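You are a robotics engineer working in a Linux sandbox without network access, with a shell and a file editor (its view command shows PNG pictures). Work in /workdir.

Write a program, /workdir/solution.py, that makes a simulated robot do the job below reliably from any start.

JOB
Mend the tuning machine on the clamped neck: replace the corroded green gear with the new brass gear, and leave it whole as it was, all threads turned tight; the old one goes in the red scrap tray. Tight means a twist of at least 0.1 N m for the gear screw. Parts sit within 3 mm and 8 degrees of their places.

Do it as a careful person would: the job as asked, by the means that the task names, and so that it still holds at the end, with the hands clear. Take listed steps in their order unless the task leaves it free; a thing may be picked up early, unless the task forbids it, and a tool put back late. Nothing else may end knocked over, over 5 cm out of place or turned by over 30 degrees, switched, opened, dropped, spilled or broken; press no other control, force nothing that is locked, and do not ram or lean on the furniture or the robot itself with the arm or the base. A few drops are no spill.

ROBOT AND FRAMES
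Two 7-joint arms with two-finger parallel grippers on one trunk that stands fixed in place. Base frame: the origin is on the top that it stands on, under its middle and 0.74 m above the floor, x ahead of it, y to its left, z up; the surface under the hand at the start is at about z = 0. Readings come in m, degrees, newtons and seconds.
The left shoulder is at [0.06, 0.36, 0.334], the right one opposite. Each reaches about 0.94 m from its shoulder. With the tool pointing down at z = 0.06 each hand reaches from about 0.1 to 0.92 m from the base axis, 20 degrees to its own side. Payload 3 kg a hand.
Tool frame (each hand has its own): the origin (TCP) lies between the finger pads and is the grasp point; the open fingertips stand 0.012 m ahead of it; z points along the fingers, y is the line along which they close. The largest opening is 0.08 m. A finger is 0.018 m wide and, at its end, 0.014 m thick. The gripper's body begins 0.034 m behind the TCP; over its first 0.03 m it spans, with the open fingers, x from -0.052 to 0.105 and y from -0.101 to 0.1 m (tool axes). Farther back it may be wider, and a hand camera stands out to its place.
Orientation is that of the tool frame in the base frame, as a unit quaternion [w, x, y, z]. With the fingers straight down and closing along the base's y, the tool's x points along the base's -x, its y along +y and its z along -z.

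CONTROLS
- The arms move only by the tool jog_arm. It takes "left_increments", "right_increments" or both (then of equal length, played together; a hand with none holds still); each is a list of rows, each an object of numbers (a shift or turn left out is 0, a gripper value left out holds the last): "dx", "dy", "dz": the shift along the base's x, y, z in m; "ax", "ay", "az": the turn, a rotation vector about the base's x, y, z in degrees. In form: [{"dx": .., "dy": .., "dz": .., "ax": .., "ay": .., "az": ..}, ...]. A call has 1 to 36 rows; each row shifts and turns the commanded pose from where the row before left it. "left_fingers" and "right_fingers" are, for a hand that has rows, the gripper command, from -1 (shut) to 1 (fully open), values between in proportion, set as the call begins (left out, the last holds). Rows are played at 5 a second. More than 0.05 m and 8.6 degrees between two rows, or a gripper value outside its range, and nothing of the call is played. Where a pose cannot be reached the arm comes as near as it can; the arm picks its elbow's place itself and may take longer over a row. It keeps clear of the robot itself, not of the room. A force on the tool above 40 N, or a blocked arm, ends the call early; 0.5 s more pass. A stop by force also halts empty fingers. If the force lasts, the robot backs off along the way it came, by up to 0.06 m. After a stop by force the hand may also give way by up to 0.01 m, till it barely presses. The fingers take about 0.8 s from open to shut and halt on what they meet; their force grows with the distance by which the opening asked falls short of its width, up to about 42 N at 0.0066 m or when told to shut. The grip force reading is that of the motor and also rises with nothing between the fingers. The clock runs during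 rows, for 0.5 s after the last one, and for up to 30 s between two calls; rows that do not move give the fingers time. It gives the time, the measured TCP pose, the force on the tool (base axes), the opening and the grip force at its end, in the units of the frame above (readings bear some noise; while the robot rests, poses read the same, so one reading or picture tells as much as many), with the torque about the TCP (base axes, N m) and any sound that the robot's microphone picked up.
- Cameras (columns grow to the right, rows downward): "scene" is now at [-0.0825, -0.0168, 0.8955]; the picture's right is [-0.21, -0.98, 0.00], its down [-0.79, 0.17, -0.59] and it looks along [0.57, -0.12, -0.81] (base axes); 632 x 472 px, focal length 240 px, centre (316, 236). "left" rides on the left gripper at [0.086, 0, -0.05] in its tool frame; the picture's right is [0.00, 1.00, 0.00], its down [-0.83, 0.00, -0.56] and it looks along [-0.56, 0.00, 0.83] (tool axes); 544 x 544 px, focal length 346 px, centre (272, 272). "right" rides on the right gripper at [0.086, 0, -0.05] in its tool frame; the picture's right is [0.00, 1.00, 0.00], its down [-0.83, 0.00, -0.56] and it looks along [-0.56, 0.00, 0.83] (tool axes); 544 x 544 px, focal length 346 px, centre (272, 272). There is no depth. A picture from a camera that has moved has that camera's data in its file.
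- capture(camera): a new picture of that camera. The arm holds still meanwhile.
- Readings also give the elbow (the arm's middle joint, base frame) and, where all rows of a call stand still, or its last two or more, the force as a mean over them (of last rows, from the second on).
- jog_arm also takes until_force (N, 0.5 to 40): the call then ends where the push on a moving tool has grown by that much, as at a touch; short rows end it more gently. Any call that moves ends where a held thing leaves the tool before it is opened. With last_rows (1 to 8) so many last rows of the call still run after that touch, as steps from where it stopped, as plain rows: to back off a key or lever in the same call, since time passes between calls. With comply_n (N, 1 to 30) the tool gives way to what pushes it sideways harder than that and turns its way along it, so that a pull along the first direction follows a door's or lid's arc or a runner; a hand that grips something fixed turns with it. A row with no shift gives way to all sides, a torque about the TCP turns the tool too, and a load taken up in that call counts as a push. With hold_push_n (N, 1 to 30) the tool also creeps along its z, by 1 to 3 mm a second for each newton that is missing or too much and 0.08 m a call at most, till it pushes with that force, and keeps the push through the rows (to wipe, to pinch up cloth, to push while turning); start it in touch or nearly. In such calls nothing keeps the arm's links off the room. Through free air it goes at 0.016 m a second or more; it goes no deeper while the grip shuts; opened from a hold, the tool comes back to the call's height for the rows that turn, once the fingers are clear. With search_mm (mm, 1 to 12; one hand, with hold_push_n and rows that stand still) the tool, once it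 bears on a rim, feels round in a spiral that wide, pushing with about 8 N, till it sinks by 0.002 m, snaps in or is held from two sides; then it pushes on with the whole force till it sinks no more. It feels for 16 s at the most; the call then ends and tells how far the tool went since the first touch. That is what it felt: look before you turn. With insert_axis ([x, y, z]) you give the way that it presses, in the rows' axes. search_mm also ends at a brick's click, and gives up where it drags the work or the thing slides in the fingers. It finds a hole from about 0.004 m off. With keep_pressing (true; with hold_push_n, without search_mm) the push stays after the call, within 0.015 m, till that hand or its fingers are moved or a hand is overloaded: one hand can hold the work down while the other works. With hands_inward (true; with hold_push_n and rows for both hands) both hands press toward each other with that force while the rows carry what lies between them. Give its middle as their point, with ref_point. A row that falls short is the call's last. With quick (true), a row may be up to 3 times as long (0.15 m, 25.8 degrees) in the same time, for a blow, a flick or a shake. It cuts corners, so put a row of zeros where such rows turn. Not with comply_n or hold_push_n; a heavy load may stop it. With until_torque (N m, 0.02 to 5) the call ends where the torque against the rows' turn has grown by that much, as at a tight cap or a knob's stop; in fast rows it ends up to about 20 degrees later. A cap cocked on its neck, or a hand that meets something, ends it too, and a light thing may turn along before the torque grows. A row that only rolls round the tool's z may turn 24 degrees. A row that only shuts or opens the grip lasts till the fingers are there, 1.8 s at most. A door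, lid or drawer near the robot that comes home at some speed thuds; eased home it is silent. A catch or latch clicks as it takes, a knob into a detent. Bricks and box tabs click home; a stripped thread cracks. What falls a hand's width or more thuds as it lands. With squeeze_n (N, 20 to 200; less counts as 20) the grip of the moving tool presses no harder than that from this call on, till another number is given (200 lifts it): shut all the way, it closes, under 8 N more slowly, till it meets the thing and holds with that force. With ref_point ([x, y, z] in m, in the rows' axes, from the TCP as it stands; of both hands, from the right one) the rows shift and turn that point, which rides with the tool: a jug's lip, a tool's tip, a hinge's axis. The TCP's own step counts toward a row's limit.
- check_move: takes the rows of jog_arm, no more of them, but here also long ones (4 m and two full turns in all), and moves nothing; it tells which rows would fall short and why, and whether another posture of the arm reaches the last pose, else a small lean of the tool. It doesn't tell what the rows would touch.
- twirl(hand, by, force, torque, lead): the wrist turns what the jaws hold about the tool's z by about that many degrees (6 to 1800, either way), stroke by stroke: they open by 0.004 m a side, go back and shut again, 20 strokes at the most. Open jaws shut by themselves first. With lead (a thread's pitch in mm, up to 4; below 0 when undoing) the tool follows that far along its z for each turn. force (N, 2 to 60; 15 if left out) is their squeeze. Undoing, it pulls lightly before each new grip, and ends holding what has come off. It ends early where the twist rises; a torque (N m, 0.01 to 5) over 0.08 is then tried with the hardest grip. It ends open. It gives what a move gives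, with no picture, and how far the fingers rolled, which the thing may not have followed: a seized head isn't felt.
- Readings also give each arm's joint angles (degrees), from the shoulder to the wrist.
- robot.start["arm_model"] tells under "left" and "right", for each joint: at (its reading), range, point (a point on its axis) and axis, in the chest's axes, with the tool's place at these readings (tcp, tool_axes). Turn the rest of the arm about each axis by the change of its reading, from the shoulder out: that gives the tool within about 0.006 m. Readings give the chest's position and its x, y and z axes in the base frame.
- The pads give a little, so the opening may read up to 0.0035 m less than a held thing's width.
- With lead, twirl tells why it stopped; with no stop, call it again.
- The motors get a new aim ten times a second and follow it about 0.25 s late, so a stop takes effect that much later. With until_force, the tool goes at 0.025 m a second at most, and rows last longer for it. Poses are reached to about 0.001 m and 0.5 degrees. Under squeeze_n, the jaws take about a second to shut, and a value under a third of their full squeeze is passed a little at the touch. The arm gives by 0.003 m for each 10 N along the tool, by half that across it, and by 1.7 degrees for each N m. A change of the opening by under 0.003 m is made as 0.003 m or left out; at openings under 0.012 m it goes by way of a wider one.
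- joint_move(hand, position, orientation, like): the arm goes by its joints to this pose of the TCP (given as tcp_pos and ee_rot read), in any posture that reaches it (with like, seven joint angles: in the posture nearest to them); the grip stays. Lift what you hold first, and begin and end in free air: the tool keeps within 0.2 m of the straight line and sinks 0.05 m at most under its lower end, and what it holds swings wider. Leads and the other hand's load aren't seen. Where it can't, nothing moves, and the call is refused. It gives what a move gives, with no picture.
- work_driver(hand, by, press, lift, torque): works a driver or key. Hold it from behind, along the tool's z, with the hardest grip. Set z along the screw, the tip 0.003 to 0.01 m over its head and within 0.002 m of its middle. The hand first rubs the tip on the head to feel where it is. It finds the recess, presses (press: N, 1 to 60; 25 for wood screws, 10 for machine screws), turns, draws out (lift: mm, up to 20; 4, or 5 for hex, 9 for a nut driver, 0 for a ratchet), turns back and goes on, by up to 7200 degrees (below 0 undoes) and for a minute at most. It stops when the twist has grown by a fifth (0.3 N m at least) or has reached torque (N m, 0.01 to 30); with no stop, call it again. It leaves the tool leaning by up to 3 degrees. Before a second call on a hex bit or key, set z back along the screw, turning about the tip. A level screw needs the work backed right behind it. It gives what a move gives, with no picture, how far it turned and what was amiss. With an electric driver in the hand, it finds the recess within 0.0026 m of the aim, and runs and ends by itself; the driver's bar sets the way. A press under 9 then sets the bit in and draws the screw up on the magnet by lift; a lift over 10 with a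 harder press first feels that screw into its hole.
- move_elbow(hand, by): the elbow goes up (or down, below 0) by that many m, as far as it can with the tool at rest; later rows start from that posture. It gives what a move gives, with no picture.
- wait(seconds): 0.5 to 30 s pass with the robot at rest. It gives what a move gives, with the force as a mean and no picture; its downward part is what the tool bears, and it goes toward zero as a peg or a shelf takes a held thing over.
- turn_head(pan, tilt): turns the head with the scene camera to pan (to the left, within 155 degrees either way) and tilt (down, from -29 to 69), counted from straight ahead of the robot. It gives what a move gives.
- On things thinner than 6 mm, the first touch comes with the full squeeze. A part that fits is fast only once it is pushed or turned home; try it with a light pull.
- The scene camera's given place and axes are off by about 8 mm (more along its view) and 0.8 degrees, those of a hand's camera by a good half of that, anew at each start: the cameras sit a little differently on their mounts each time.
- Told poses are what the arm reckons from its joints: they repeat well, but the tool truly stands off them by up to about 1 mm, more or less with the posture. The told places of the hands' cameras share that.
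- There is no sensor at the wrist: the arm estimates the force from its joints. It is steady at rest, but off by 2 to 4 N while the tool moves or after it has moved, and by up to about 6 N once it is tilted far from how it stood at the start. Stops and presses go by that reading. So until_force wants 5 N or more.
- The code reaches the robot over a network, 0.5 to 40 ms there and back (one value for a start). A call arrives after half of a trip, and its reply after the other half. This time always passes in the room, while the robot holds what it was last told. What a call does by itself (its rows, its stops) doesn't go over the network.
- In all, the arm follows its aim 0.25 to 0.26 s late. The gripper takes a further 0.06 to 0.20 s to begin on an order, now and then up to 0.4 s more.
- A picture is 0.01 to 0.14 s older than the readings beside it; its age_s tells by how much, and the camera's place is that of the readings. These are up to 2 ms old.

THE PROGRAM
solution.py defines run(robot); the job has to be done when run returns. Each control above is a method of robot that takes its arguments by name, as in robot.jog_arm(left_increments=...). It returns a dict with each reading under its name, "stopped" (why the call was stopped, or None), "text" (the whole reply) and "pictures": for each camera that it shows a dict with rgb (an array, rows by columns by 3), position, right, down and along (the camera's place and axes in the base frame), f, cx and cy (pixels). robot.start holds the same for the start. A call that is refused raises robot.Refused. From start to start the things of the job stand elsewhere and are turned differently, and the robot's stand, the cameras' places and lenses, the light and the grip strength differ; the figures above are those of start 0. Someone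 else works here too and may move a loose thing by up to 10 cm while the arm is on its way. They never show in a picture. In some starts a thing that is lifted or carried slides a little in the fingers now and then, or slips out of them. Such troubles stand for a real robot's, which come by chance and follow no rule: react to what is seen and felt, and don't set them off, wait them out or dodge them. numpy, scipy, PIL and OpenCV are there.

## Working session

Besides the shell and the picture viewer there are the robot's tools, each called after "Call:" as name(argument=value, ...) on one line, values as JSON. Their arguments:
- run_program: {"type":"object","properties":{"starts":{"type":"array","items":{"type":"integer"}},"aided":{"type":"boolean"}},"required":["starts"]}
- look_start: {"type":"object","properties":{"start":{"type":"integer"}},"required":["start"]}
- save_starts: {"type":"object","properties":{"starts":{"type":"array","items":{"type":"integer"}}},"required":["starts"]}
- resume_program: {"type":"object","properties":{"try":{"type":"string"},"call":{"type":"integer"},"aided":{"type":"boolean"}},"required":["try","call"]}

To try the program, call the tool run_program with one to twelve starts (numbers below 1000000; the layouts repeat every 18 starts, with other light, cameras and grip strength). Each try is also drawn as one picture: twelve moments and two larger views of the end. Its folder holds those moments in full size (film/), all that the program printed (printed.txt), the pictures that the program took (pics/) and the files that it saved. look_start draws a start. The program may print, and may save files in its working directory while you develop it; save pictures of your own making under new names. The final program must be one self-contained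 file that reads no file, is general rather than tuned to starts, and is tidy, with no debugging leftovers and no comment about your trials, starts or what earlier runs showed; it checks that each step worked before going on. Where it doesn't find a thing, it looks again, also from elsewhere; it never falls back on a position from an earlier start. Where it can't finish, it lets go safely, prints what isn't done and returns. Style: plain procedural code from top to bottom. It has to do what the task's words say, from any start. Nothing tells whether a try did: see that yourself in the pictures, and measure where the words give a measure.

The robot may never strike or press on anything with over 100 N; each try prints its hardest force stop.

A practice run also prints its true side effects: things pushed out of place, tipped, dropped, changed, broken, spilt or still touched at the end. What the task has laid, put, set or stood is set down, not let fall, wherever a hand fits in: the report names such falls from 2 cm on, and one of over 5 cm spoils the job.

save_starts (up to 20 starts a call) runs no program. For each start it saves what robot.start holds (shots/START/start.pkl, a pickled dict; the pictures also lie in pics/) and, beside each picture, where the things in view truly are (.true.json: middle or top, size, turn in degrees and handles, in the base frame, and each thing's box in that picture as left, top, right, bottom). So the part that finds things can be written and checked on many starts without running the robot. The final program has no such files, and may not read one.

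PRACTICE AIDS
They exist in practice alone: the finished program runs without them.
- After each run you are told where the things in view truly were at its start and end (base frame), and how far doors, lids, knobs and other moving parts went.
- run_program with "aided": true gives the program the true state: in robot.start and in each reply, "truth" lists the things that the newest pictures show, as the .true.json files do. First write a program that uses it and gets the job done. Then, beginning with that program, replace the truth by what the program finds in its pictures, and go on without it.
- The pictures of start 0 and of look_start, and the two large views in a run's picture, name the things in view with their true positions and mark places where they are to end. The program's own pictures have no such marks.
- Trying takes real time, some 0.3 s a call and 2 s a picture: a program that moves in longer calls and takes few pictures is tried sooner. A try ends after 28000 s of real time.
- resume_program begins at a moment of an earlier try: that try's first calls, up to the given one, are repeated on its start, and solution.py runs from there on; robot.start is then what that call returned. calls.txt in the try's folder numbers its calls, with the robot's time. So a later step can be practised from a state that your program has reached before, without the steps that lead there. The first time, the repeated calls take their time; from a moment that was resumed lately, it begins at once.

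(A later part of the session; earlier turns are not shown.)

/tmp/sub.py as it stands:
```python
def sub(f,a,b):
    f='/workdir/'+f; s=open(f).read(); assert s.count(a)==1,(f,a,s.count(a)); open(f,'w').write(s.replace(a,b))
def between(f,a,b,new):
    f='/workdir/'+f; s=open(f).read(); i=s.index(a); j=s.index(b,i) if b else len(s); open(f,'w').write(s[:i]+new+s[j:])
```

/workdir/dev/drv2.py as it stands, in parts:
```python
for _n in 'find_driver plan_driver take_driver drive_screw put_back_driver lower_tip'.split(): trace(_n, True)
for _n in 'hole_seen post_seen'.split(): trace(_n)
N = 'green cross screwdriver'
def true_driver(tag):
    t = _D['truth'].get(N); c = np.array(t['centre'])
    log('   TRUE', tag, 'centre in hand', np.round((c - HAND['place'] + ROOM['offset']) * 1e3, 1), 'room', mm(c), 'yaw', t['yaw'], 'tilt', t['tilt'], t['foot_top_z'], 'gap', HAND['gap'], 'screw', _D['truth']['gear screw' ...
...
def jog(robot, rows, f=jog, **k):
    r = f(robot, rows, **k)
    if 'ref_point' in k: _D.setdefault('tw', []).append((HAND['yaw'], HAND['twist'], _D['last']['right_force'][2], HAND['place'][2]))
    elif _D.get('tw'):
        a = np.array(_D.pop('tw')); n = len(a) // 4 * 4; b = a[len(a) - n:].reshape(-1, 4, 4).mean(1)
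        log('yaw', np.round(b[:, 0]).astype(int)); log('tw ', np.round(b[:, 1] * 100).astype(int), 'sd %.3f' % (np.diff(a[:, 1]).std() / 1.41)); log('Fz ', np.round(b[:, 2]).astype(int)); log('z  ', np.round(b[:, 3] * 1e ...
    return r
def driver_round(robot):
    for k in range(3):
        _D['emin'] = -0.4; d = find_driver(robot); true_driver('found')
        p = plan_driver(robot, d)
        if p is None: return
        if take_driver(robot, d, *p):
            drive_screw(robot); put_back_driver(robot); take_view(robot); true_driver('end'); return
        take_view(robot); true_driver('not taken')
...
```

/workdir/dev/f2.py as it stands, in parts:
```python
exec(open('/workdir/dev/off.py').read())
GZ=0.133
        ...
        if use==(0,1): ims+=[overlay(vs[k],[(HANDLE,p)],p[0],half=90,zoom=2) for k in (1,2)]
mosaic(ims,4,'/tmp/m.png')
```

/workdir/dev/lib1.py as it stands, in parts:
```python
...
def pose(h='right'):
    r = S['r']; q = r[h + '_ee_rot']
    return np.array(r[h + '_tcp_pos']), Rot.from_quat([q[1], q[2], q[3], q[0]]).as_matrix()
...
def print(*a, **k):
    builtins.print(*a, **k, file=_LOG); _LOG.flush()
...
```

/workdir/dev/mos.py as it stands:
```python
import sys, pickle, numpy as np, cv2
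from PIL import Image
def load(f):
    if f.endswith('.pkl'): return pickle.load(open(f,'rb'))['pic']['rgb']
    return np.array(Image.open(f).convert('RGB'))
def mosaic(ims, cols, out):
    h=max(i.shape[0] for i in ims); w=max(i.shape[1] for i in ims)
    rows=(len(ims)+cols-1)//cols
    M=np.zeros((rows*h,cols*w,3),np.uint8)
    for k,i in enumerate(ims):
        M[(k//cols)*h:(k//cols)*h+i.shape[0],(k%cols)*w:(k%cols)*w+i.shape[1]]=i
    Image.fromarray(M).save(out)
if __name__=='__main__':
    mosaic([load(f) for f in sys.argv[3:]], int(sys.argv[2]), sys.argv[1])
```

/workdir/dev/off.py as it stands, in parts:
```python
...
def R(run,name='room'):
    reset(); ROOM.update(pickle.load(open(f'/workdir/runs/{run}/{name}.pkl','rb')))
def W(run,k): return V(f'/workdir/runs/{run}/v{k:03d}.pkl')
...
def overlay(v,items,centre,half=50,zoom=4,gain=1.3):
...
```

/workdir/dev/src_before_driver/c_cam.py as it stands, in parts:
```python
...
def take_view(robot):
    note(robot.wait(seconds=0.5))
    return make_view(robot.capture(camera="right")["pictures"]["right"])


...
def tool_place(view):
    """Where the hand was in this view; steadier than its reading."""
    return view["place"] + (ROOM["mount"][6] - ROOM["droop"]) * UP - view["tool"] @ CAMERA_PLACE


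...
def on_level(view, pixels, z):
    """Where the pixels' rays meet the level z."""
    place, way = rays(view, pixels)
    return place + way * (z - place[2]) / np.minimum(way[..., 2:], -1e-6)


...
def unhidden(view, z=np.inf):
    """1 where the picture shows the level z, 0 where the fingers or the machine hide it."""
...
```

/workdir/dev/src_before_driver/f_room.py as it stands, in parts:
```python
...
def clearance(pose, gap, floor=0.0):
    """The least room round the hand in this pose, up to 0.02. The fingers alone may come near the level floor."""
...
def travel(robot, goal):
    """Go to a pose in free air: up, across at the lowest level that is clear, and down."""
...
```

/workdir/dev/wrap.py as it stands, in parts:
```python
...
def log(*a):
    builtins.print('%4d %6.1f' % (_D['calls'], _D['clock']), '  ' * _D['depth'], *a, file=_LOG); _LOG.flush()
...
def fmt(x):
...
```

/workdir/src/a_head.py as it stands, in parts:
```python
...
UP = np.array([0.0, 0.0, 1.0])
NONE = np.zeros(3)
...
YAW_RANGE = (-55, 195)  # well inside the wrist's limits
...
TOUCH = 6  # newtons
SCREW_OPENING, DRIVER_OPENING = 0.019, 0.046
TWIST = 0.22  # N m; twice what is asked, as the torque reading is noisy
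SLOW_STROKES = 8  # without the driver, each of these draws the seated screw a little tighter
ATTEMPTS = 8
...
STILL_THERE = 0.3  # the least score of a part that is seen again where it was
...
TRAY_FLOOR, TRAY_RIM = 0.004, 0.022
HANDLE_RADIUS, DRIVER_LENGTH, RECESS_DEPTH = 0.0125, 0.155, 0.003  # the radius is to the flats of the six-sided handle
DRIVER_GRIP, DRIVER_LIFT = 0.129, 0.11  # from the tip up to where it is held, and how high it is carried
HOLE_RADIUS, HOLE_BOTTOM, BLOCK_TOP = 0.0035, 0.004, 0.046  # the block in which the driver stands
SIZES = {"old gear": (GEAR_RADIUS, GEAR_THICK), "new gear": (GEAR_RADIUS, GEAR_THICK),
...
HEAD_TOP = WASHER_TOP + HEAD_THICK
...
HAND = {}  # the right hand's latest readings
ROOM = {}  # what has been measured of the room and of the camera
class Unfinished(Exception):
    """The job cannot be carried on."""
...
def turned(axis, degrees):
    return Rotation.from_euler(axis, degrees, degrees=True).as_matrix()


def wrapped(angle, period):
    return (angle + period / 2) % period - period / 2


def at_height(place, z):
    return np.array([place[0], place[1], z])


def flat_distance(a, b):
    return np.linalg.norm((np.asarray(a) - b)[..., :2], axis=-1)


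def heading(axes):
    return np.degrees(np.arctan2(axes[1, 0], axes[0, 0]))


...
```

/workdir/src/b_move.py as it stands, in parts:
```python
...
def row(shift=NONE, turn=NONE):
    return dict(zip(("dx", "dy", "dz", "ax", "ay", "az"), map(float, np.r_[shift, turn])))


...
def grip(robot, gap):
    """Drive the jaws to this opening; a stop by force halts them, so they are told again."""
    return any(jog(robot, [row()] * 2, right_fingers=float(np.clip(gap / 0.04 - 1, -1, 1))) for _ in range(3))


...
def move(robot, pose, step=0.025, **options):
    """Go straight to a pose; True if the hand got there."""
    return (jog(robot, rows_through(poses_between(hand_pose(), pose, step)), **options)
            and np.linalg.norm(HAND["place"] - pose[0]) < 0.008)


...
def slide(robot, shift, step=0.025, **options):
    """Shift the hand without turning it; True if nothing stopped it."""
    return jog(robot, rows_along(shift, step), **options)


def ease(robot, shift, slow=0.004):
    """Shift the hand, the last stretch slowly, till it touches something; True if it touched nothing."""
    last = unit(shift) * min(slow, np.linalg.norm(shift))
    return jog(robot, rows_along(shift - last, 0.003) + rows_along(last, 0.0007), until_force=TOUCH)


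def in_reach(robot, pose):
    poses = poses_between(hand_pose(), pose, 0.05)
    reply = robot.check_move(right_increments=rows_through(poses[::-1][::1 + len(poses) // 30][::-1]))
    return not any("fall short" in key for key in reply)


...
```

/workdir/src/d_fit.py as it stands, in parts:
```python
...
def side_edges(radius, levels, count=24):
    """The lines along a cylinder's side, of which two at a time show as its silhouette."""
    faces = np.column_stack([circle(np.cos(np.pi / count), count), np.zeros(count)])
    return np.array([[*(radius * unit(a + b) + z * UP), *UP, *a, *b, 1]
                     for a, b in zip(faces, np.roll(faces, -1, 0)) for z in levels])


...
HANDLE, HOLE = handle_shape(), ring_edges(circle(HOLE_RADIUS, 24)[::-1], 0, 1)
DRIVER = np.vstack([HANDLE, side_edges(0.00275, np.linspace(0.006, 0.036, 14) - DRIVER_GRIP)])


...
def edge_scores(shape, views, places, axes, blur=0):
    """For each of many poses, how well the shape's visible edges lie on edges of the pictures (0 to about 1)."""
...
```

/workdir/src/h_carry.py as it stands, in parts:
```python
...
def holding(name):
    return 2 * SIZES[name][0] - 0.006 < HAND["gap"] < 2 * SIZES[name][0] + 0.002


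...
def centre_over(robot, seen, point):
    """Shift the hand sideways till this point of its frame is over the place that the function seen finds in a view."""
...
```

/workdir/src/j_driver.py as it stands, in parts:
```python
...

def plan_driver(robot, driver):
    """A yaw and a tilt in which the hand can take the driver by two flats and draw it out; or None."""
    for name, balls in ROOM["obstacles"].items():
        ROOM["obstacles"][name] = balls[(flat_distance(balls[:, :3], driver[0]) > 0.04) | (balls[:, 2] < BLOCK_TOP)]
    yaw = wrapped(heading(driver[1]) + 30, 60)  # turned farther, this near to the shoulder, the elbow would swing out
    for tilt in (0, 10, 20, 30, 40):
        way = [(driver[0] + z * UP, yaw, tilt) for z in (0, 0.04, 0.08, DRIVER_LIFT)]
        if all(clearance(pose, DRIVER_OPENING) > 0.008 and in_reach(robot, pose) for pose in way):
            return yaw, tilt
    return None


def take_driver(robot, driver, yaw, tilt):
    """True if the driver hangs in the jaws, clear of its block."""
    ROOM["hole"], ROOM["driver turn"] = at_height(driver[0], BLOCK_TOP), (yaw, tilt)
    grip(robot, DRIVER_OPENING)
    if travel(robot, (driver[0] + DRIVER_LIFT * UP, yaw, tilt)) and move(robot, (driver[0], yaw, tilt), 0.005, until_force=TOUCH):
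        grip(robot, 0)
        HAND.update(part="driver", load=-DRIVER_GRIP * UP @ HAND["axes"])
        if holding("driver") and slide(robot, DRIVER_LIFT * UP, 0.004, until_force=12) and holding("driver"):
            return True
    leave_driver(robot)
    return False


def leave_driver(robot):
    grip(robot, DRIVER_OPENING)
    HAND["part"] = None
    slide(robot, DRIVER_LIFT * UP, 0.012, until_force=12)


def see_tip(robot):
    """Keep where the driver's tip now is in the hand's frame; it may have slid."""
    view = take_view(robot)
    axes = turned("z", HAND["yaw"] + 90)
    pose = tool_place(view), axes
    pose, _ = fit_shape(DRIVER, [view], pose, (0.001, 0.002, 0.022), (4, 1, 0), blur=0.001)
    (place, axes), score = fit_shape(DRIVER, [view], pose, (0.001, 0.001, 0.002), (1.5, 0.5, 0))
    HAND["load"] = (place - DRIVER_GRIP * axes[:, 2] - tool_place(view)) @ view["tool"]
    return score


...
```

Call:
run_program(starts=[6,26], aided=true)

```text
start 6: the program crashed; ended at 365 s after 324 calls; force stops 0; side effects: tm driver is still touched; picture: runs/032_start6/film.png
truly, at the start (base frame, m): new brass gear middle [0.505, -0.35, 0.004], turned -76.0 degrees; thick gear washer middle [0.579, -0.255, 0.072], turned 180.0 degrees; gear screw middle [0.579, -0.255, 0.071], turned -180.0 degrees; corroded green gear middle [0.579, -0.255, 0.066], turned 180.0 degrees; tray top [0.502, -0.21, 0.004], turned -56.0 degrees; leaflet middle [0.349, -0.589, 0.133], turned 174.0 degrees; green cross screwdriver middle [0.244, -0.346, 0.082], turned -180.0 degrees; red scrap tray middle [0.502, -0.21, 0.011], turned -56.0 degrees
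truly, at the end (base frame, m): tray top [0.502, -0.21, 0.004], turned -56.0 degrees; green cross screwdriver middle [0.234, -0.347, 0.191], turned 180.0 degrees; leaflet middle [0.349, -0.589, 0.133], turned 174.0 degrees; red scrap tray middle [0.502, -0.21, 0.011], turned -56.0 degrees
Traceback (most recent call last):
  File "solution.py", line 1442, in run
    driver_round(robot); rise(robot)
    ~~~~~~~~~~~~^^^^^^^
  File "solution.py", line 1434, in driver_round
    drive_screw(robot); put_back_driver(robot); take_view(robot); true_driver('end'); return
                        ~~~~~~~~~~~~~~~^^^^^^^
  File "solution.py", line 1401, in g
    try: r = f(*a, **k)
             ~^^^^^^^^^
  File "solution.py", line 1225, in put_back_driver
    raise Unfinished("the driver does not go back into its block")
<run_path>.Unfinished: the driver does not go back into its block

start 26: the program ran to its end; ended at 215 s after 185 calls; force stops 0; side effects: none; picture: runs/032_start26/film.png
truly, at the start (base frame, m): new brass gear middle [0.54, -0.189, 0.004], turned -133.0 degrees; thick gear washer middle [0.629, -0.105, 0.072], turned 180.0 degrees; gear screw middle [0.629, -0.105, 0.071], turned -180.0 degrees; corroded green gear middle [0.629, -0.105, 0.066], turned 180.0 degrees; tray top [0.501, 0.005, 0.004], turned 54.0 degrees; leaflet middle [0.411, -0.388, 0.133], turned -171.0 degrees; green cross screwdriver middle [0.294, -0.196, 0.082], turned -180.0 degrees; red scrap tray middle [0.501, 0.005, 0.011], turned 54.0 degrees
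truly, at the end (base frame, m): new brass gear middle [0.54, -0.189, 0.004], turned -133.0 degrees; thick gear washer middle [0.629, -0.105, 0.072], turned 165.0 degrees; gear screw middle [0.629, -0.105, 0.071], turned 111.0 degrees; corroded green gear middle [0.629, -0.105, 0.066], turned 177.0 degrees; tray top [0.501, 0.005, 0.004], turned 54.0 degrees; green cross screwdriver middle [0.293, -0.195, 0.082], turned -174.0 degrees; leaflet middle [0.411, -0.388, 0.133], turned -171.0 degrees; red scrap tray middle [0.501, 0.005, 0.011], turned 54.0 degrees
```

```bash
cd /workdir; cat > dev/D <<'E'
#!/bin/bash
for r in "$@"; do echo "== $r"; sed 's/(right hand): //; s/the force on the tool changed by as much as was asked.*as far along as t[^(]*/TOUCH /; s/stopped in //; s/   */  /g' /workdir/runs/$r/log.txt | cut -c1-200 | awk '/> find_driver/{p=1} p||/ELBOW|GRIP/' | grep -v -E "> (find|plan|take)_driver|> lower_tip"; done
E
chmod +x dev/D; dev/D 032_start6 032_start26
```

```text
== 032_start6
  74  82.7  GRIP 21.0
 118  132.1  < find_driver  -> [(-334.8 -92.4 133.0), h-30.3 l0.0]
 118  132.1  TRUE found centre in hand [ -40.3  32.2 -141.1] room (-334.3 -90.9 82.0) yaw -180.0 tilt 1 [0.004, 0.159] gap 0.08 screw 164.0
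 125  132.1  < plan_driver  -> [-0.3362, 30]
 130  147.5  < take_driver  -> True
 130  147.5  > drive_screw 
 133  153.6  see_tip v28 0.3432 [  7.3  -6.1 -128.2]
 133  153.6  TRUE  centre in hand [  0.6  -0.5 -50.5] room (0.7 -0.9 192.0) yaw -15.0 tilt 1 [0.114, 0.269] gap 0.025 screw 164.0
 136  156.4  = post_seen v29 -> (0.2 -0.2 -0.0)
 139  158.6  = post_seen v30 -> (-0.2 -0.2 0.1)
 141  164.6  STOP row 4 TOUCH (-6.5 5.9 202.1) [-0.9, -1.3, 1.4] 0.025
 141  164.6  < lower_tip  -> 0.07384
 212  217.9  yaw [154 142 130 118 106  94  82  70  58  46  34  23  11  -2 -14 -26 -38]
 212  217.9  tw  [ 7 -1  0  3  3 12  1 -4  4 -4  0 -4  1 -1  0 -2 -4] sd 0.113
 212  217.9  Fz  [7 7 7 7 7 7 7 7 7 6 7 6 5 5 5 5 4]
 212  217.9  z  [202.3 202.2 202.3 202.2 202.2 202.2 202.1 202.2 202.1 202.2 202.1 202.2 202.1 202.1 202.1 202.1 202.1]
 212  217.9  < drive_screw  -> -0.03
 212  217.9  > put_back_driver 
 215  222.2  see_tip v31 0.1961 [  15.  1.5 -130.4]
 215  222.2  TRUE  centre in hand [ -0.2  0.8 -50.6] room (-335.3 -90.9 191.0) yaw 179.0 tilt 1 [0.113, 0.269] gap 0.025 screw 164.0
 218  226.2  = hole_seen v32 -> (-334.9 -90.2 46.0)
 221  228.8  = hole_seen v33 -> (-341.5 -90.5 46.0)
 224  230.9  = hole_seen v34 -> (-339.8 -85.4 46.0)
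 226  235.7  STOP row 17 the force on the tool changed by as much as was asked; the commanded pose now lies on the row's line, as far along as  (-355.5 -87.1 174.0) [-1.3, -1.2, 1.0] 0.025
 226  235.7  < lower_tip  -> 0.04358
 230  241.6  see_tip v35 0.1311 [  7.  2.8 -130.8]
 230  241.6  TRUE  centre in hand [ -0.7  0.4 -50.4] room (-334.3 -90.9 192.0) yaw 179.0 tilt 1 [0.114, 0.269] gap 0.025 screw 164.0
 233  245.6  = hole_seen v36 -> (-334.8 -90.0 46.0)
 236  247.7  = hole_seen v37 -> (-334.6 -90.8 46.0)
 237  252.1  STOP row 18 the force on the tool changed by as much as was asked; the commanded pose now lies on the row's line, as far along as  (-342.1 -92.7 173.9) [-0.5, -0.4, 2.1] 0.025
 237  252.1  < lower_tip  -> 0.04315
 241  258.0  see_tip v38 0.1671 [  12.4  -1.9 -128.4]
 241  258.0  TRUE  centre in hand [  0.  0.4 -50.6] room (-333.3 -91.9 192.0) yaw 179.0 tilt 1 [0.114, 0.27] gap 0.025 screw 164.0
 244  262.1  = hole_seen v39 -> (-335.0 -90.2 46.0)
 247  264.7  = hole_seen v40 -> (-340.4 -87.9 46.0)
 250  266.7  = hole_seen v41 -> (-338.9 -88.2 46.0)
 252  270.7  STOP row 14 the force on the tool changed by as much as was asked; the commanded pose now lies on the row's line, as far along as  (-351.4 -86.5 173.9) [0.2, -1.6, 2.2] 0.025
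 252  270.7  < lower_tip  -> 0.04545
 256  276.6  see_tip v42 0.1554 [  7.9  2.4 -130.2]
 256  276.6  TRUE  centre in hand [  0.1  -0.2 -50.9] room (-333.3 -91.9 191.0) yaw 179.0 tilt 1 [0.114, 0.269] gap 0.025 screw 164.0
 259  280.5  = hole_seen v43 -> (-334.8 -90.5 46.0)
 262  282.7  = hole_seen v44 -> (-335.3 -89.4 46.0)
 265  284.5  = hole_seen v45 -> (-334.9 -90.0 46.0)
 267  289.2  STOP row 18 the force on the tool changed by as much as was asked; the commanded pose now lies on the row's line, as far along as  (-342.5 -91.9 174.0) [-1.0, -1.3, 1.3] 0.025
 267  289.2  < lower_tip  -> 0.04375
 271  295.1  see_tip v46 0.1621 [  12.6  -1.7 -128.4]
 271  295.1  TRUE  centre in hand [  0.4  0.6 -50.6] room (-333.3 -91.9 192.0) yaw 180.0 tilt 1 [0.114, 0.269] gap 0.025 screw 164.0
 274  299.3  = hole_seen v47 -> (-334.9 -90.2 46.0)
 277  301.8  = hole_seen v48 -> (-340.5 -88.7 46.0)
 280  303.8  = hole_seen v49 -> (-339.3 -88.9 46.0)
 282  308.0  STOP row 15 the force on the tool changed by as much as was asked; the commanded pose now lies on the row's line, as far along as  (-351.5 -86.9 173.8) [-1.5, -1.8, 0.4] 0.025
 282  308.0  < lower_tip  -> 0.04538
 286  313.8  see_tip v50 0.1589 [  9.2  2.3 -130.5]
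 286  313.8  TRUE  centre in hand [ -0.2  -0.1 -51.2] room (-333.3 -91.9 192.0) yaw 179.0 tilt 1 [0.115, 0.27] gap 0.025 screw 164.0
 289  317.8  = hole_seen v51 -> (-334.8 -90.4 46.0)
 292  320.2  = hole_seen v52 -> (-335.4 -89.3 46.0)
 295  321.9  = hole_seen v53 -> (-335.7 -89.3 46.0)
 297  326.7  STOP row 17 the force on the tool changed by as much as was asked; the commanded pose now lies on the row's line, as far along as  (-344.6 -91.3 173.9) [-1.3, -2.3, 1.3] 0.025
 297  326.7  < lower_tip  -> 0.04337
 301  332.5  see_tip v54 0.1425 [  7.8  0.7 -130.5]
 301  332.5  TRUE  centre in hand [  0.4  -0.2 -50.9] room (-333.3 -90.9 191.0) yaw 179.0 tilt 1 [0.113, 0.269] gap 0.025 screw 164.0
 304  336.5  = hole_seen v55 -> (-335.2 -90.2 46.0)
 307  338.7  = hole_seen v56 -> (-335.4 -89.8 46.0)
 308  342.8  STOP row 18 the force on the tool changed by as much as was asked; the commanded pose now lies on the row's line, as far along as  (-342.7 -91.2 173.8) [0.0, -1.0, 1.9] 0.025
 308  342.8  < lower_tip  -> 0.04334
 312  348.6  see_tip v57 0.1539 [  8.6  2.2 -130. ]
 312  348.6  TRUE  centre in hand [  0.5  0.4 -51.1] room (-333.3 -91.9 191.0) yaw 179.0 tilt 1 [0.114, 0.269] gap 0.025 screw 164.0
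 315  352.6  = hole_seen v58 -> (-334.7 -90.6 46.0)
 318  354.8  = hole_seen v59 -> (-335.2 -89.7 46.0)
 321  356.5  = hole_seen v60 -> (-335.7 -89.8 46.0)
 323  361.1  STOP row 17 the force on the tool changed by as much as was asked; the commanded pose now lies on the row's line, as far along as  (-344.6 -92.5 174.0) [-0.9, -1.3, 1.7] 0.025
 323  361.1  < lower_tip  -> 0.04401
== 032_start26
  73  79.7  GRIP 21.0
 120  132.6  < find_driver  -> [(-334.9 -92.0 133.0), h-23.9 l0.0]
 120  132.6  TRUE found centre in hand [ -39.7  32.5 -141.9] room (-335.6 -90.9 82.0) yaw -180.0 tilt 1 [0.004, 0.159] gap 0.0801 screw 165.0
 124  132.6  < plan_driver  -> [6.084, 0]
 129  148.7  < take_driver  -> True
 129  148.7  > drive_screw 
 132  154.7  see_tip v29 0.414 [  -0.6  -0.2 -126.4]
 132  154.7  TRUE  centre in hand [  0.7  -0.2 -50.8] room (0.4 0.1 193.0) yaw -17.0 tilt 1 [0.115, 0.27] gap 0.0252 screw 165.0
 135  157.8  = post_seen v30 -> (0.3 0.0 0.2)
 138  159.6  = post_seen v31 -> (0.3 0.0 0.1)
 141  161.5  = post_seen v32 -> (0.1 -0.1 0.1)
 143  165.9  STOP row 16 the force on the tool changed by as much as was asked; the commanded pose now lies on the row's line, as far along as  (1.1 -0.1 205.0) [0.0, -1.6, 0.1] 0.025
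 143  165.9  < lower_tip  -> 0.07856
 165  184.3  yaw [158 146 134 122 110]
 165  184.3  tw  [15 15 19 18 26] sd 0.066
 165  184.3  Fz  [-2 -1 -2 -2 -1]
 165  184.3  z  [203.1 203.1 203.  203.  203. ]
 165  184.3  < drive_screw  -> 0.2225
 165  184.3  > put_back_driver 
 168  188.7  see_tip v33 0.5218 [  2.1  0.2 -128.9]
 168  188.7  TRUE  centre in hand [ -0.7  -0.1 -52.4] room (-335.6 -91.9 190.0) yaw -173.0 tilt 1 [0.112, 0.268] gap 0.025 screw 111.0
 171  192.8  = hole_seen v34 -> (-335.3 -90.0 46.0)
 174  194.7  = hole_seen v35 -> (-335.3 -90.0 46.0)
 177  196.5  = hole_seen v36 -> (-335.4 -90.1 46.0)
 180  205.8  STOP row 19 the force on the tool changed by as much as was asked; the commanded pose now lies on the row's line, as far along as  (-336.7 -90.3 133.7) [0.4, -2.7, -0.4] 0.025
 180  205.8  < lower_tip  -> 0.004751
 182  212.0  < put_back_driver  -> None
 184  213.1  TRUE end centre in hand [  1.4  0.3 -162.1] room (-336.6 -89.9 82.0) yaw -174.0 tilt 1 [0.004, 0.159] gap 0.046 screw 111.0
```

```bash
cd /workdir; cat > dev/f3.py <<'E'
exec(open('/workdir/dev/off.py').read())
ims=[]
for run,ks in (('032_start6',(28,30,35,37)),('032_start26',(29,32,33,36))):
    R(run)
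    for k in ks:
        v=W(run,k); yaw=np.degrees(np.arctan2(-v['tool'][0,1],v['tool'][1,1]))
        p=(tool_place(v),turned('z',yaw+90))
        im=overlay(v,[(DRIVER,p)],on_level(v,np.array([272.,300]),0.1),half=240,zoom=1)
        m=unhidden(v)[60:540,32:512]; im[m==0]=im[m==0]*0.7+(0,0,60)
        ims.append(im); print(run,k,edge_scores(DRIVER,[v],p[0][None],p[1][None]))
mosaic(ims,4,'/tmp/m.png')
E
export OMP_NUM_THREADS=1 OPENBLAS_NUM_THREADS=1; python dev/f3.py
```

```text
032_start6 28 [0.1058]
032_start6 30 [0.2684]
032_start6 35 [0.2394]
032_start6 37 [0.2884]
032_start26 29 [0.3605]
032_start26 32 [0.3773]
032_start26 33 [0.4527]
032_start26 36 [0.4256]
```

View /tmp/m.png

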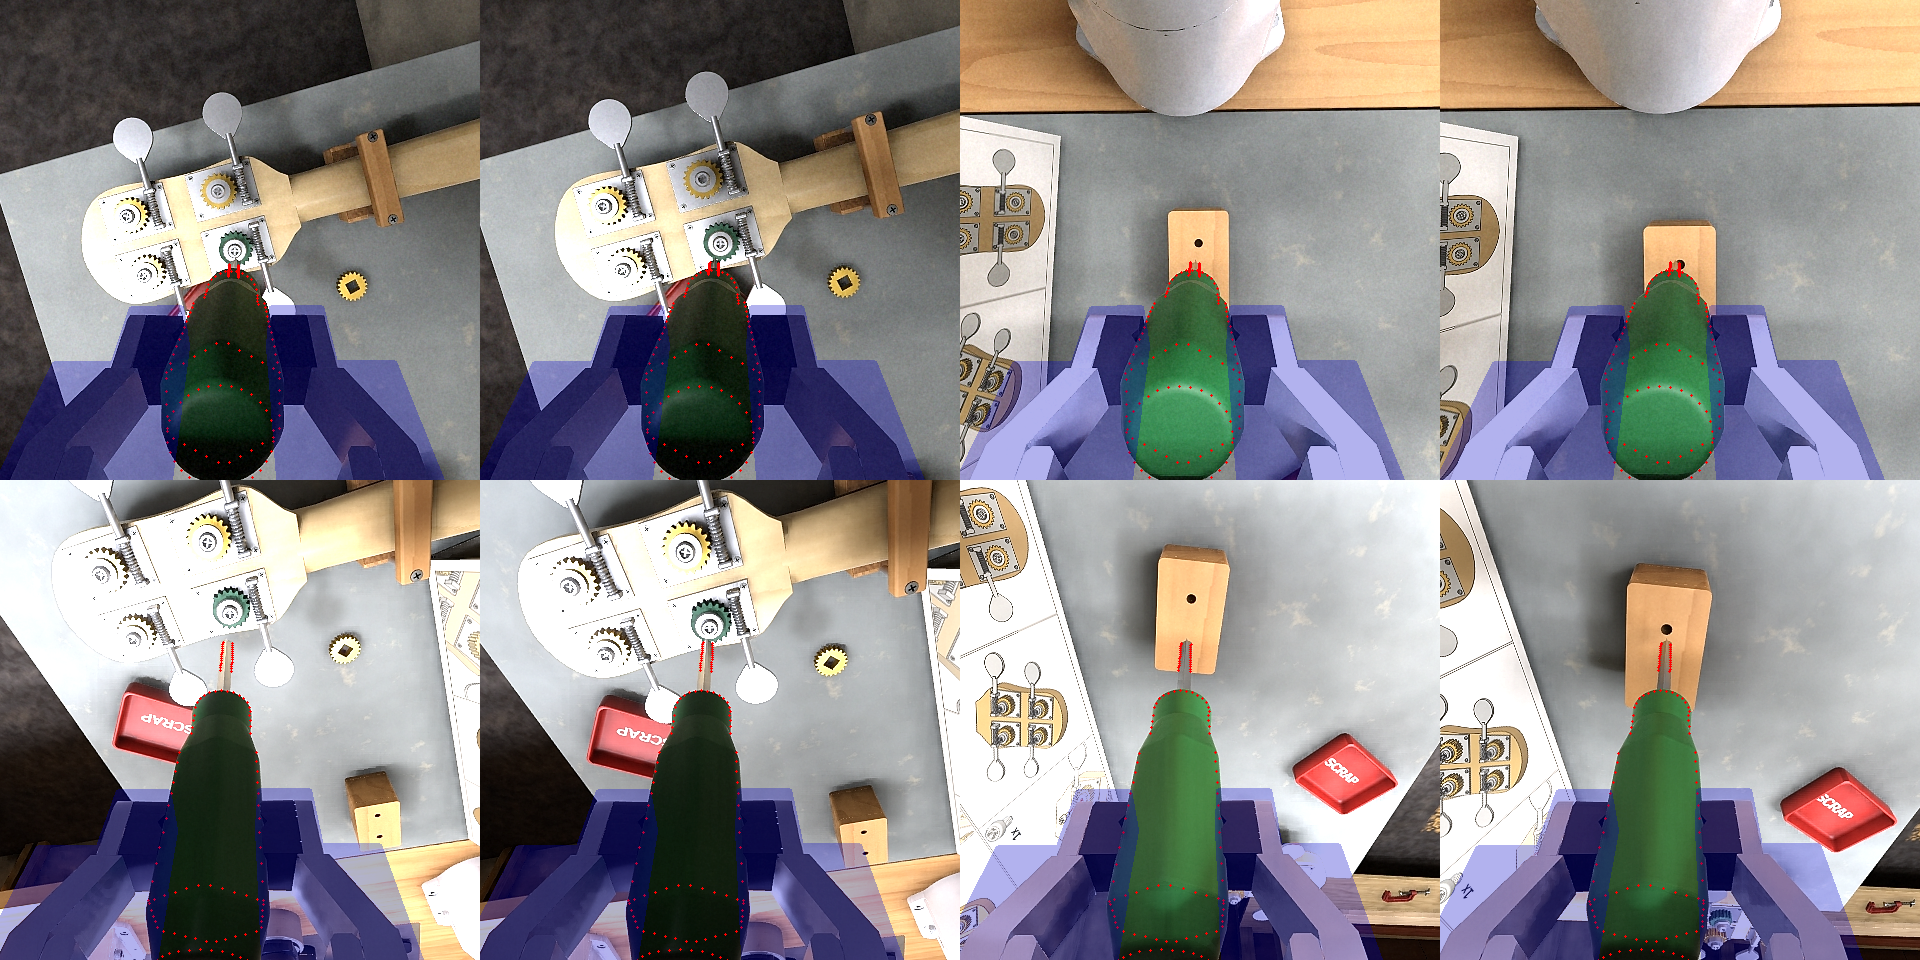

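```bash
cd /workdir; python - <<'E'
import sys; sys.path.insert(0,'/workdir/dev')
from sub import *
sub('src/d_fit.py', '''DRIVER = np.vstack([HANDLE, side_edges(0.00275, np.linspace(0.006, 0.036, 14) - DRIVER_GRIP)])
''', '')
sub('src/a_head.py', '''HANDLE_RADIUS, DRIVER_LENGTH, RECESS_DEPTH = 0.0125, 0.155, 0.003 ''', '''HANDLE_RADIUS, DRIVER_LENGTH = 0.0125, 0.155 ''')
sub('src/a_head.py', '''DRIVER_GRIP, DRIVER_LIFT = 0.129, 0.11  # from the tip up to where it is held, and how high it is carried
''', '''DRIVER_GRIP, DRIVER_CARRY = 0.129, 0.243  # from the tip up to where it is held, and the hand's height with it
''')
between('src/j_driver.py', 'def plan_driver', None, '''def plan_driver(robot, driver):
    """A pose in which the hand can take the driver by two flats and draw it out; or None."""
    for name, balls in ROOM["obstacles"].items():
        ROOM["obstacles"][name] = balls[(flat_distance(balls[:, :3], driver[0]) > 0.04) | (balls[:, 2] < BLOCK_TOP)]
    yaw = wrapped(heading(driver[1]) + 30, 60)  # turned farther, this near to the shoulder, the elbow would swing out
    for tilt in (0, 10, 20, 30, 40):
        way = [(at_height(driver[0], z), yaw, tilt) for z in np.linspace(driver[0][2], DRIVER_CARRY, 4)]
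        if all(clearance(pose, DRIVER_OPENING) > 0.008 and in_reach(robot, pose) for pose in way):
            return way[0]
    return None


def hole_seen(view):
    """The hole in the driver's block as this view shows it; where it was, if it does not show."""
    (place, _), score = fit_shape(HOLE, [view], (ROOM["hole"], np.eye(3)), (0.008, 0.008, 0), NONE)
    return place if score > STILL_THERE else ROOM["hole"]


def lift_to_carry(robot):
    return slide(robot, (DRIVER_CARRY - HAND["place"][2]) * UP, 0.004, until_force=12)


def leave_driver(robot):
    grip(robot, DRIVER_OPENING)
    HAND["part"] = None
    lift_to_carry(robot)


def take_driver(robot, pose):
    """True if the driver hangs in the jaws. Its tip is then over the hole from which it was drawn."""
    ROOM.update({"hole": at_height(pose[0], BLOCK_TOP), "over hole": (at_height(pose[0], DRIVER_CARRY), *pose[1:])})
    grip(robot, DRIVER_OPENING)
    if travel(robot, ROOM["over hole"]) and move(robot, pose, 0.005, until_force=TOUCH):
        grip(robot, 0)
    if not (holding("driver") and lift_to_carry(robot) and holding("driver")):
        leave_driver(robot)
        return False
    view = take_view(robot)
    ROOM["hole"] = hole_seen(view)
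    HAND.update(part="driver", load=at_height(ROOM["hole"] - tool_place(view), -DRIVER_GRIP) @ view["tool"] * [1, 0, 1])
    return True


def lower_tip(robot, z):
    """Lower the driver till it touches, or its tip is well below the height z; it may have slid down in the jaws."""
    ease(robot, (z - 0.004 + DRIVER_GRIP - HAND["place"][2]) * UP, 0.012)


def drive_screw(robot):
    """Turn the screw about the driver's tip till the twist is felt or the wrist's range ends; the twist reached."""
    twists = [0] * TWIST_READINGS
    if travel(robot, (ROOM["origin"] + DRIVER_CARRY * UP, YAW_RANGE[1] - 30, HAND["tilt"])) and holding("driver"):
        centre_over(robot, post_seen, HAND["load"])
        lower_tip(robot, HEAD_TOP - 0.003)
        slide(robot, -0.002 * UP, 0.001)  # the arm's give now presses the tip into the recess
        while (np.mean(twists) < TWIST and HAND["yaw"] > YAW_RANGE[0] + 15 and holding("driver")
               and jog(robot, [row(turn=-2 * UP)], ref_point=(HAND["axes"] @ HAND["load"]).tolist())):
            twists = twists[1:] + [HAND["twist"]]
        lift_to_carry(robot)
    return np.mean(twists)


def put_back_driver(robot):
    """Should the driver have swung in the jaws, its tip feels for the hole along the hand's x."""
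    for swing in (0, 1, -1, 2, -2, 3, -3, 4, -4):
        if not (travel(robot, ROOM["over hole"]) and holding("driver")):
            break
        centre_over(robot, hole_seen, HAND["load"] + [0.0035 * swing, 0, 0])
        lower_tip(robot, BLOCK_TOP)
        if not HAND["stopped"]:
            lower_tip(robot, HOLE_BOTTOM)
        if HAND["place"][2] < BLOCK_TOP + DRIVER_GRIP - 0.015:
            leave_driver(robot)
            return
        lift_to_carry(robot)
    raise Unfinished("the driver is not back in its block")
''')
sub('src/a_head.py', '''TWIST = 0.22  # N m; twice what is asked, as the torque reading is noisy
''', '''TWIST, TWIST_READINGS = 0.22, 12  # N m, as a mean of so many noisy readings; about twice what is asked
''')
between('dev/drv2.py', 'def see_tip', 'def jog', '''def lower_tip(robot, z, f=lower_tip):
    true_driver('before'); log('load', np.round(HAND['axes'] @ HAND['load'] * 1e3, 1)); f(robot, z)
def fit_shape(shape, *a, f=fit_shape, **k):
    r = f(shape, *a, **k)
    if shape is HOLE or shape is HANDLE: log('fit', fmt(r))
    return r
''')
sub('dev/drv2.py', 'take_driver(robot, d, *p)', 'take_driver(robot, p)')
sub('dev/drv2.py', ' lower_tip\'.split', '\'.split')
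sub('dev/drv2.py', "'hole_seen post_seen'", "'post_seen'")
s=open('dev/drv2.py').read().replace('// 4 * 4','// 6 * 6').replace('reshape(-1, 4, 4)','reshape(-1, 6, 4)'); open('dev/drv2.py','w').write(s)
E
sed -i 's/s\/the force on the tool changed by as much as was asked.\*as far along as t\[^(\]\*\/TOUCH \//s\/the force on the tool changed by as much as was asked[^(]*\/TOUCH \//' dev/D; cat dev/D
dev/build.sh dev/drv2.py
```

```text
#!/bin/bash
for r in "$@"; do echo "== $r"; sed 's/(right hand): //; s/the force on the tool changed by as much as was asked[^(]*/TOUCH /; s/stopped in //; s/   */  /g' /workdir/runs/$r/log.txt | cut -c1-200 | awk '/> find_driver/{p=1} p||/ELBOW|GRIP/' | grep -v -E "> (find|plan|take)_driver|> lower_tip"; done
1438 solution.py
```

Call:
run_program(starts=[6,0,9,17], aided=true)

```text
start 6: the program crashed; ended at 196 s after 188 calls; force stops 1, the hardest at 40 N; side effects: tm driver is still touched; picture: runs/033_start6/film.png
truly, at the start (base frame, m): new brass gear middle [0.505, -0.35, 0.004], turned -76.0 degrees; thick gear washer middle [0.579, -0.255, 0.072], turned 180.0 degrees; gear screw middle [0.579, -0.255, 0.071], turned -180.0 degrees; corroded green gear middle [0.579, -0.255, 0.066], turned 180.0 degrees; tray top [0.502, -0.21, 0.004], turned -56.0 degrees; leaflet middle [0.349, -0.589, 0.133], turned 174.0 degrees; green cross screwdriver middle [0.244, -0.346, 0.082], turned -180.0 degrees; red scrap tray middle [0.502, -0.21, 0.011], turned -56.0 degrees
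truly, at the end (base frame, m): new brass gear middle [0.505, -0.35, 0.004], turned -76.0 degrees; thick gear washer middle [0.579, -0.255, 0.072], turned 169.0 degrees; gear screw middle [0.579, -0.255, 0.071], turned 107.0 degrees; corroded green gear middle [0.579, -0.255, 0.066], turned 175.0 degrees; tray top [0.502, -0.21, 0.004], turned -56.0 degrees; green cross screwdriver middle [0.559, -0.261, 0.149], turned -73.0 degrees; red scrap tray middle [0.502, -0.21, 0.011], turned -56.0 degrees; leaflet middle [0.349, -0.589, 0.133], turned 174.0 degrees
Traceback (most recent call last):
  File "solution.py", line 1438, in run
    driver_round(robot); rise(robot)
    ~~~~~~~~~~~~^^^^^^^
  File "solution.py", line 1430, in driver_round
    drive_screw(robot); put_back_driver(robot); take_view(robot); true_driver('end'); return
                        ~~~~~~~~~~~~~~~^^^^^^^
  File "solution.py", line 1393, in g
    try: r = f(*a, **k)
             ~^^^^^^^^^
  File "solution.py", line 1217, in put_back_driver
    raise Unfinished("the driver is not back in its block")
<run_path>.Unfinished: the driver is not back in its block

start 0: the program crashed; ended at 192 s after 173 calls; force stops 1, the hardest at 70 N; side effects: tm driver is still touched; picture: runs/033_start0/film.png
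truly, at the start (base frame, m): new brass gear middle [0.551, -0.192, 0.004], turned -3.0 degrees; thick gear washer middle [0.629, -0.205, 0.072], turned 180.0 degrees; gear screw middle [0.629, -0.205, 0.071], turned -180.0 degrees; corroded green gear middle [0.629, -0.205, 0.066], turned 180.0 degrees; tray top [0.401, -0.208, 0.004], turned -172.0 degrees; green cross screwdriver middle [0.294, -0.296, 0.082], turned -180.0 degrees; leaflet middle [0.409, -0.5, 0.133], turned -173.0 degrees; red scrap tray middle [0.401, -0.208, 0.011], turned -172.0 degrees
truly, at the end (base frame, m): new brass gear middle [0.551, -0.192, 0.004], turned -3.0 degrees; thick gear washer middle [0.629, -0.205, 0.072], turned 176.0 degrees; gear screw middle [0.629, -0.205, 0.071], turned 114.0 degrees; corroded green gear middle [0.629, -0.205, 0.066], turned 179.0 degrees; tray top [0.401, -0.208, 0.004], turned -172.0 degrees; green cross screwdriver middle [0.611, -0.208, 0.15], turned -68.0 degrees; red scrap tray middle [0.401, -0.208, 0.011], turned -172.0 degrees; leaflet middle [0.409, -0.5, 0.133], turned -173.0 degrees
Traceback (most recent call last):
  File "solution.py", line 1438, in run
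    driver_round(robot); rise(robot)
    ~~~~~~~~~~~~^^^^^^^
  File "solution.py", line 1430, in driver_round
    drive_screw(robot); put_back_driver(robot); take_view(robot); true_driver('end'); return
                        ~~~~~~~~~~~~~~~^^^^^^^
  File "solution.py", line 1393, in g
    try: r = f(*a, **k)
             ~^^^^^^^^^
  File "solution.py", line 1217, in put_back_driver
    raise Unfinished("the driver is not back in its block")
<run_path>.Unfinished: the driver is not back in its block

start 9: the program crashed; ended at 194 s after 186 calls; force stops 1, the hardest at 40 N; side effects: tm driver is still touched; picture: runs/033_start9/film.png
truly, at the start (base frame, m): new brass gear middle [0.538, 0.01, 0.004], turned 160.0 degrees; thick gear washer middle [0.629, -0.055, 0.072], turned 180.0 degrees; gear screw middle [0.629, -0.055, 0.071], turned -180.0 degrees; corroded green gear middle [0.629, -0.055, 0.066], turned 180.0 degrees; tray top [0.442, -0.009, 0.004], turned -57.0 degrees; leaflet middle [0.389, -0.344, 0.133], turned -178.0 degrees; green cross screwdriver middle [0.294, -0.146, 0.082], turned -180.0 degrees; red scrap tray middle [0.442, -0.009, 0.011], turned -57.0 degrees
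truly, at the end (base frame, m): new brass gear middle [0.538, 0.01, 0.004], turned 160.0 degrees; thick gear washer middle [0.629, -0.055, 0.072], turned 170.0 degrees; gear screw middle [0.629, -0.055, 0.071], turned 109.0 degrees; corroded green gear middle [0.629, -0.055, 0.066], turned 176.0 degrees; tray top [0.442, -0.009, 0.004], turned -57.0 degrees; green cross screwdriver middle [0.609, -0.061, 0.15], turned -71.0 degrees; red scrap tray middle [0.442, -0.009, 0.011], turned -57.0 degrees; leaflet middle [0.389, -0.344, 0.133], turned -178.0 degrees
Traceback (most recent call last):
  File "solution.py", line 1438, in run
    driver_round(robot); rise(robot)
    ~~~~~~~~~~~~^^^^^^^
  File "solution.py", line 1430, in driver_round
    drive_screw(robot); put_back_driver(robot); take_view(robot); true_driver('end'); return
                        ~~~~~~~~~~~~~~~^^^^^^^
  File "solution.py", line 1393, in g
    try: r = f(*a, **k)
             ~^^^^^^^^^
  File "solution.py", line 1217, in put_back_driver
    raise Unfinished("the driver is not back in its block")
<run_path>.Unfinished: the driver is not back in its block

start 17: the program ran to its end; ended at 241 s after 208 calls; force stops 0; side effects: none; picture: runs/033_start17/film.png
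truly, at the start (base frame, m): new brass gear middle [0.422, -0.13, 0.004], turned 55.0 degrees; thick gear washer middle [0.629, -0.105, 0.072], turned 180.0 degrees; gear screw middle [0.629, -0.105, 0.071], turned -180.0 degrees; corroded green gear middle [0.629, -0.105, 0.066], turned 180.0 degrees; tray top [0.523, -0.031, 0.004], turned -70.0 degrees; leaflet middle [0.405, -0.405, 0.133], turned 173.0 degrees; red scrap tray middle [0.523, -0.031, 0.011], turned -70.0 degrees; green cross screwdriver middle [0.294, -0.196, 0.082], turned -180.0 degrees
truly, at the end (base frame, m): new brass gear middle [0.422, -0.13, 0.004], turned 55.0 degrees; thick gear washer middle [0.629, -0.104, 0.072], turned 174.0 degrees; gear screw middle [0.629, -0.105, 0.071], turned 108.0 degrees; corroded green gear middle [0.629, -0.105, 0.066], turned 177.0 degrees; tray top [0.523, -0.031, 0.004], turned -70.0 degrees; green cross screwdriver middle [0.294, -0.196, 0.082], turned -180.0 degrees; leaflet middle [0.405, -0.405, 0.133], turned 173.0 degrees; red scrap tray middle [0.523, -0.031, 0.011], turned -70.0 degrees
```

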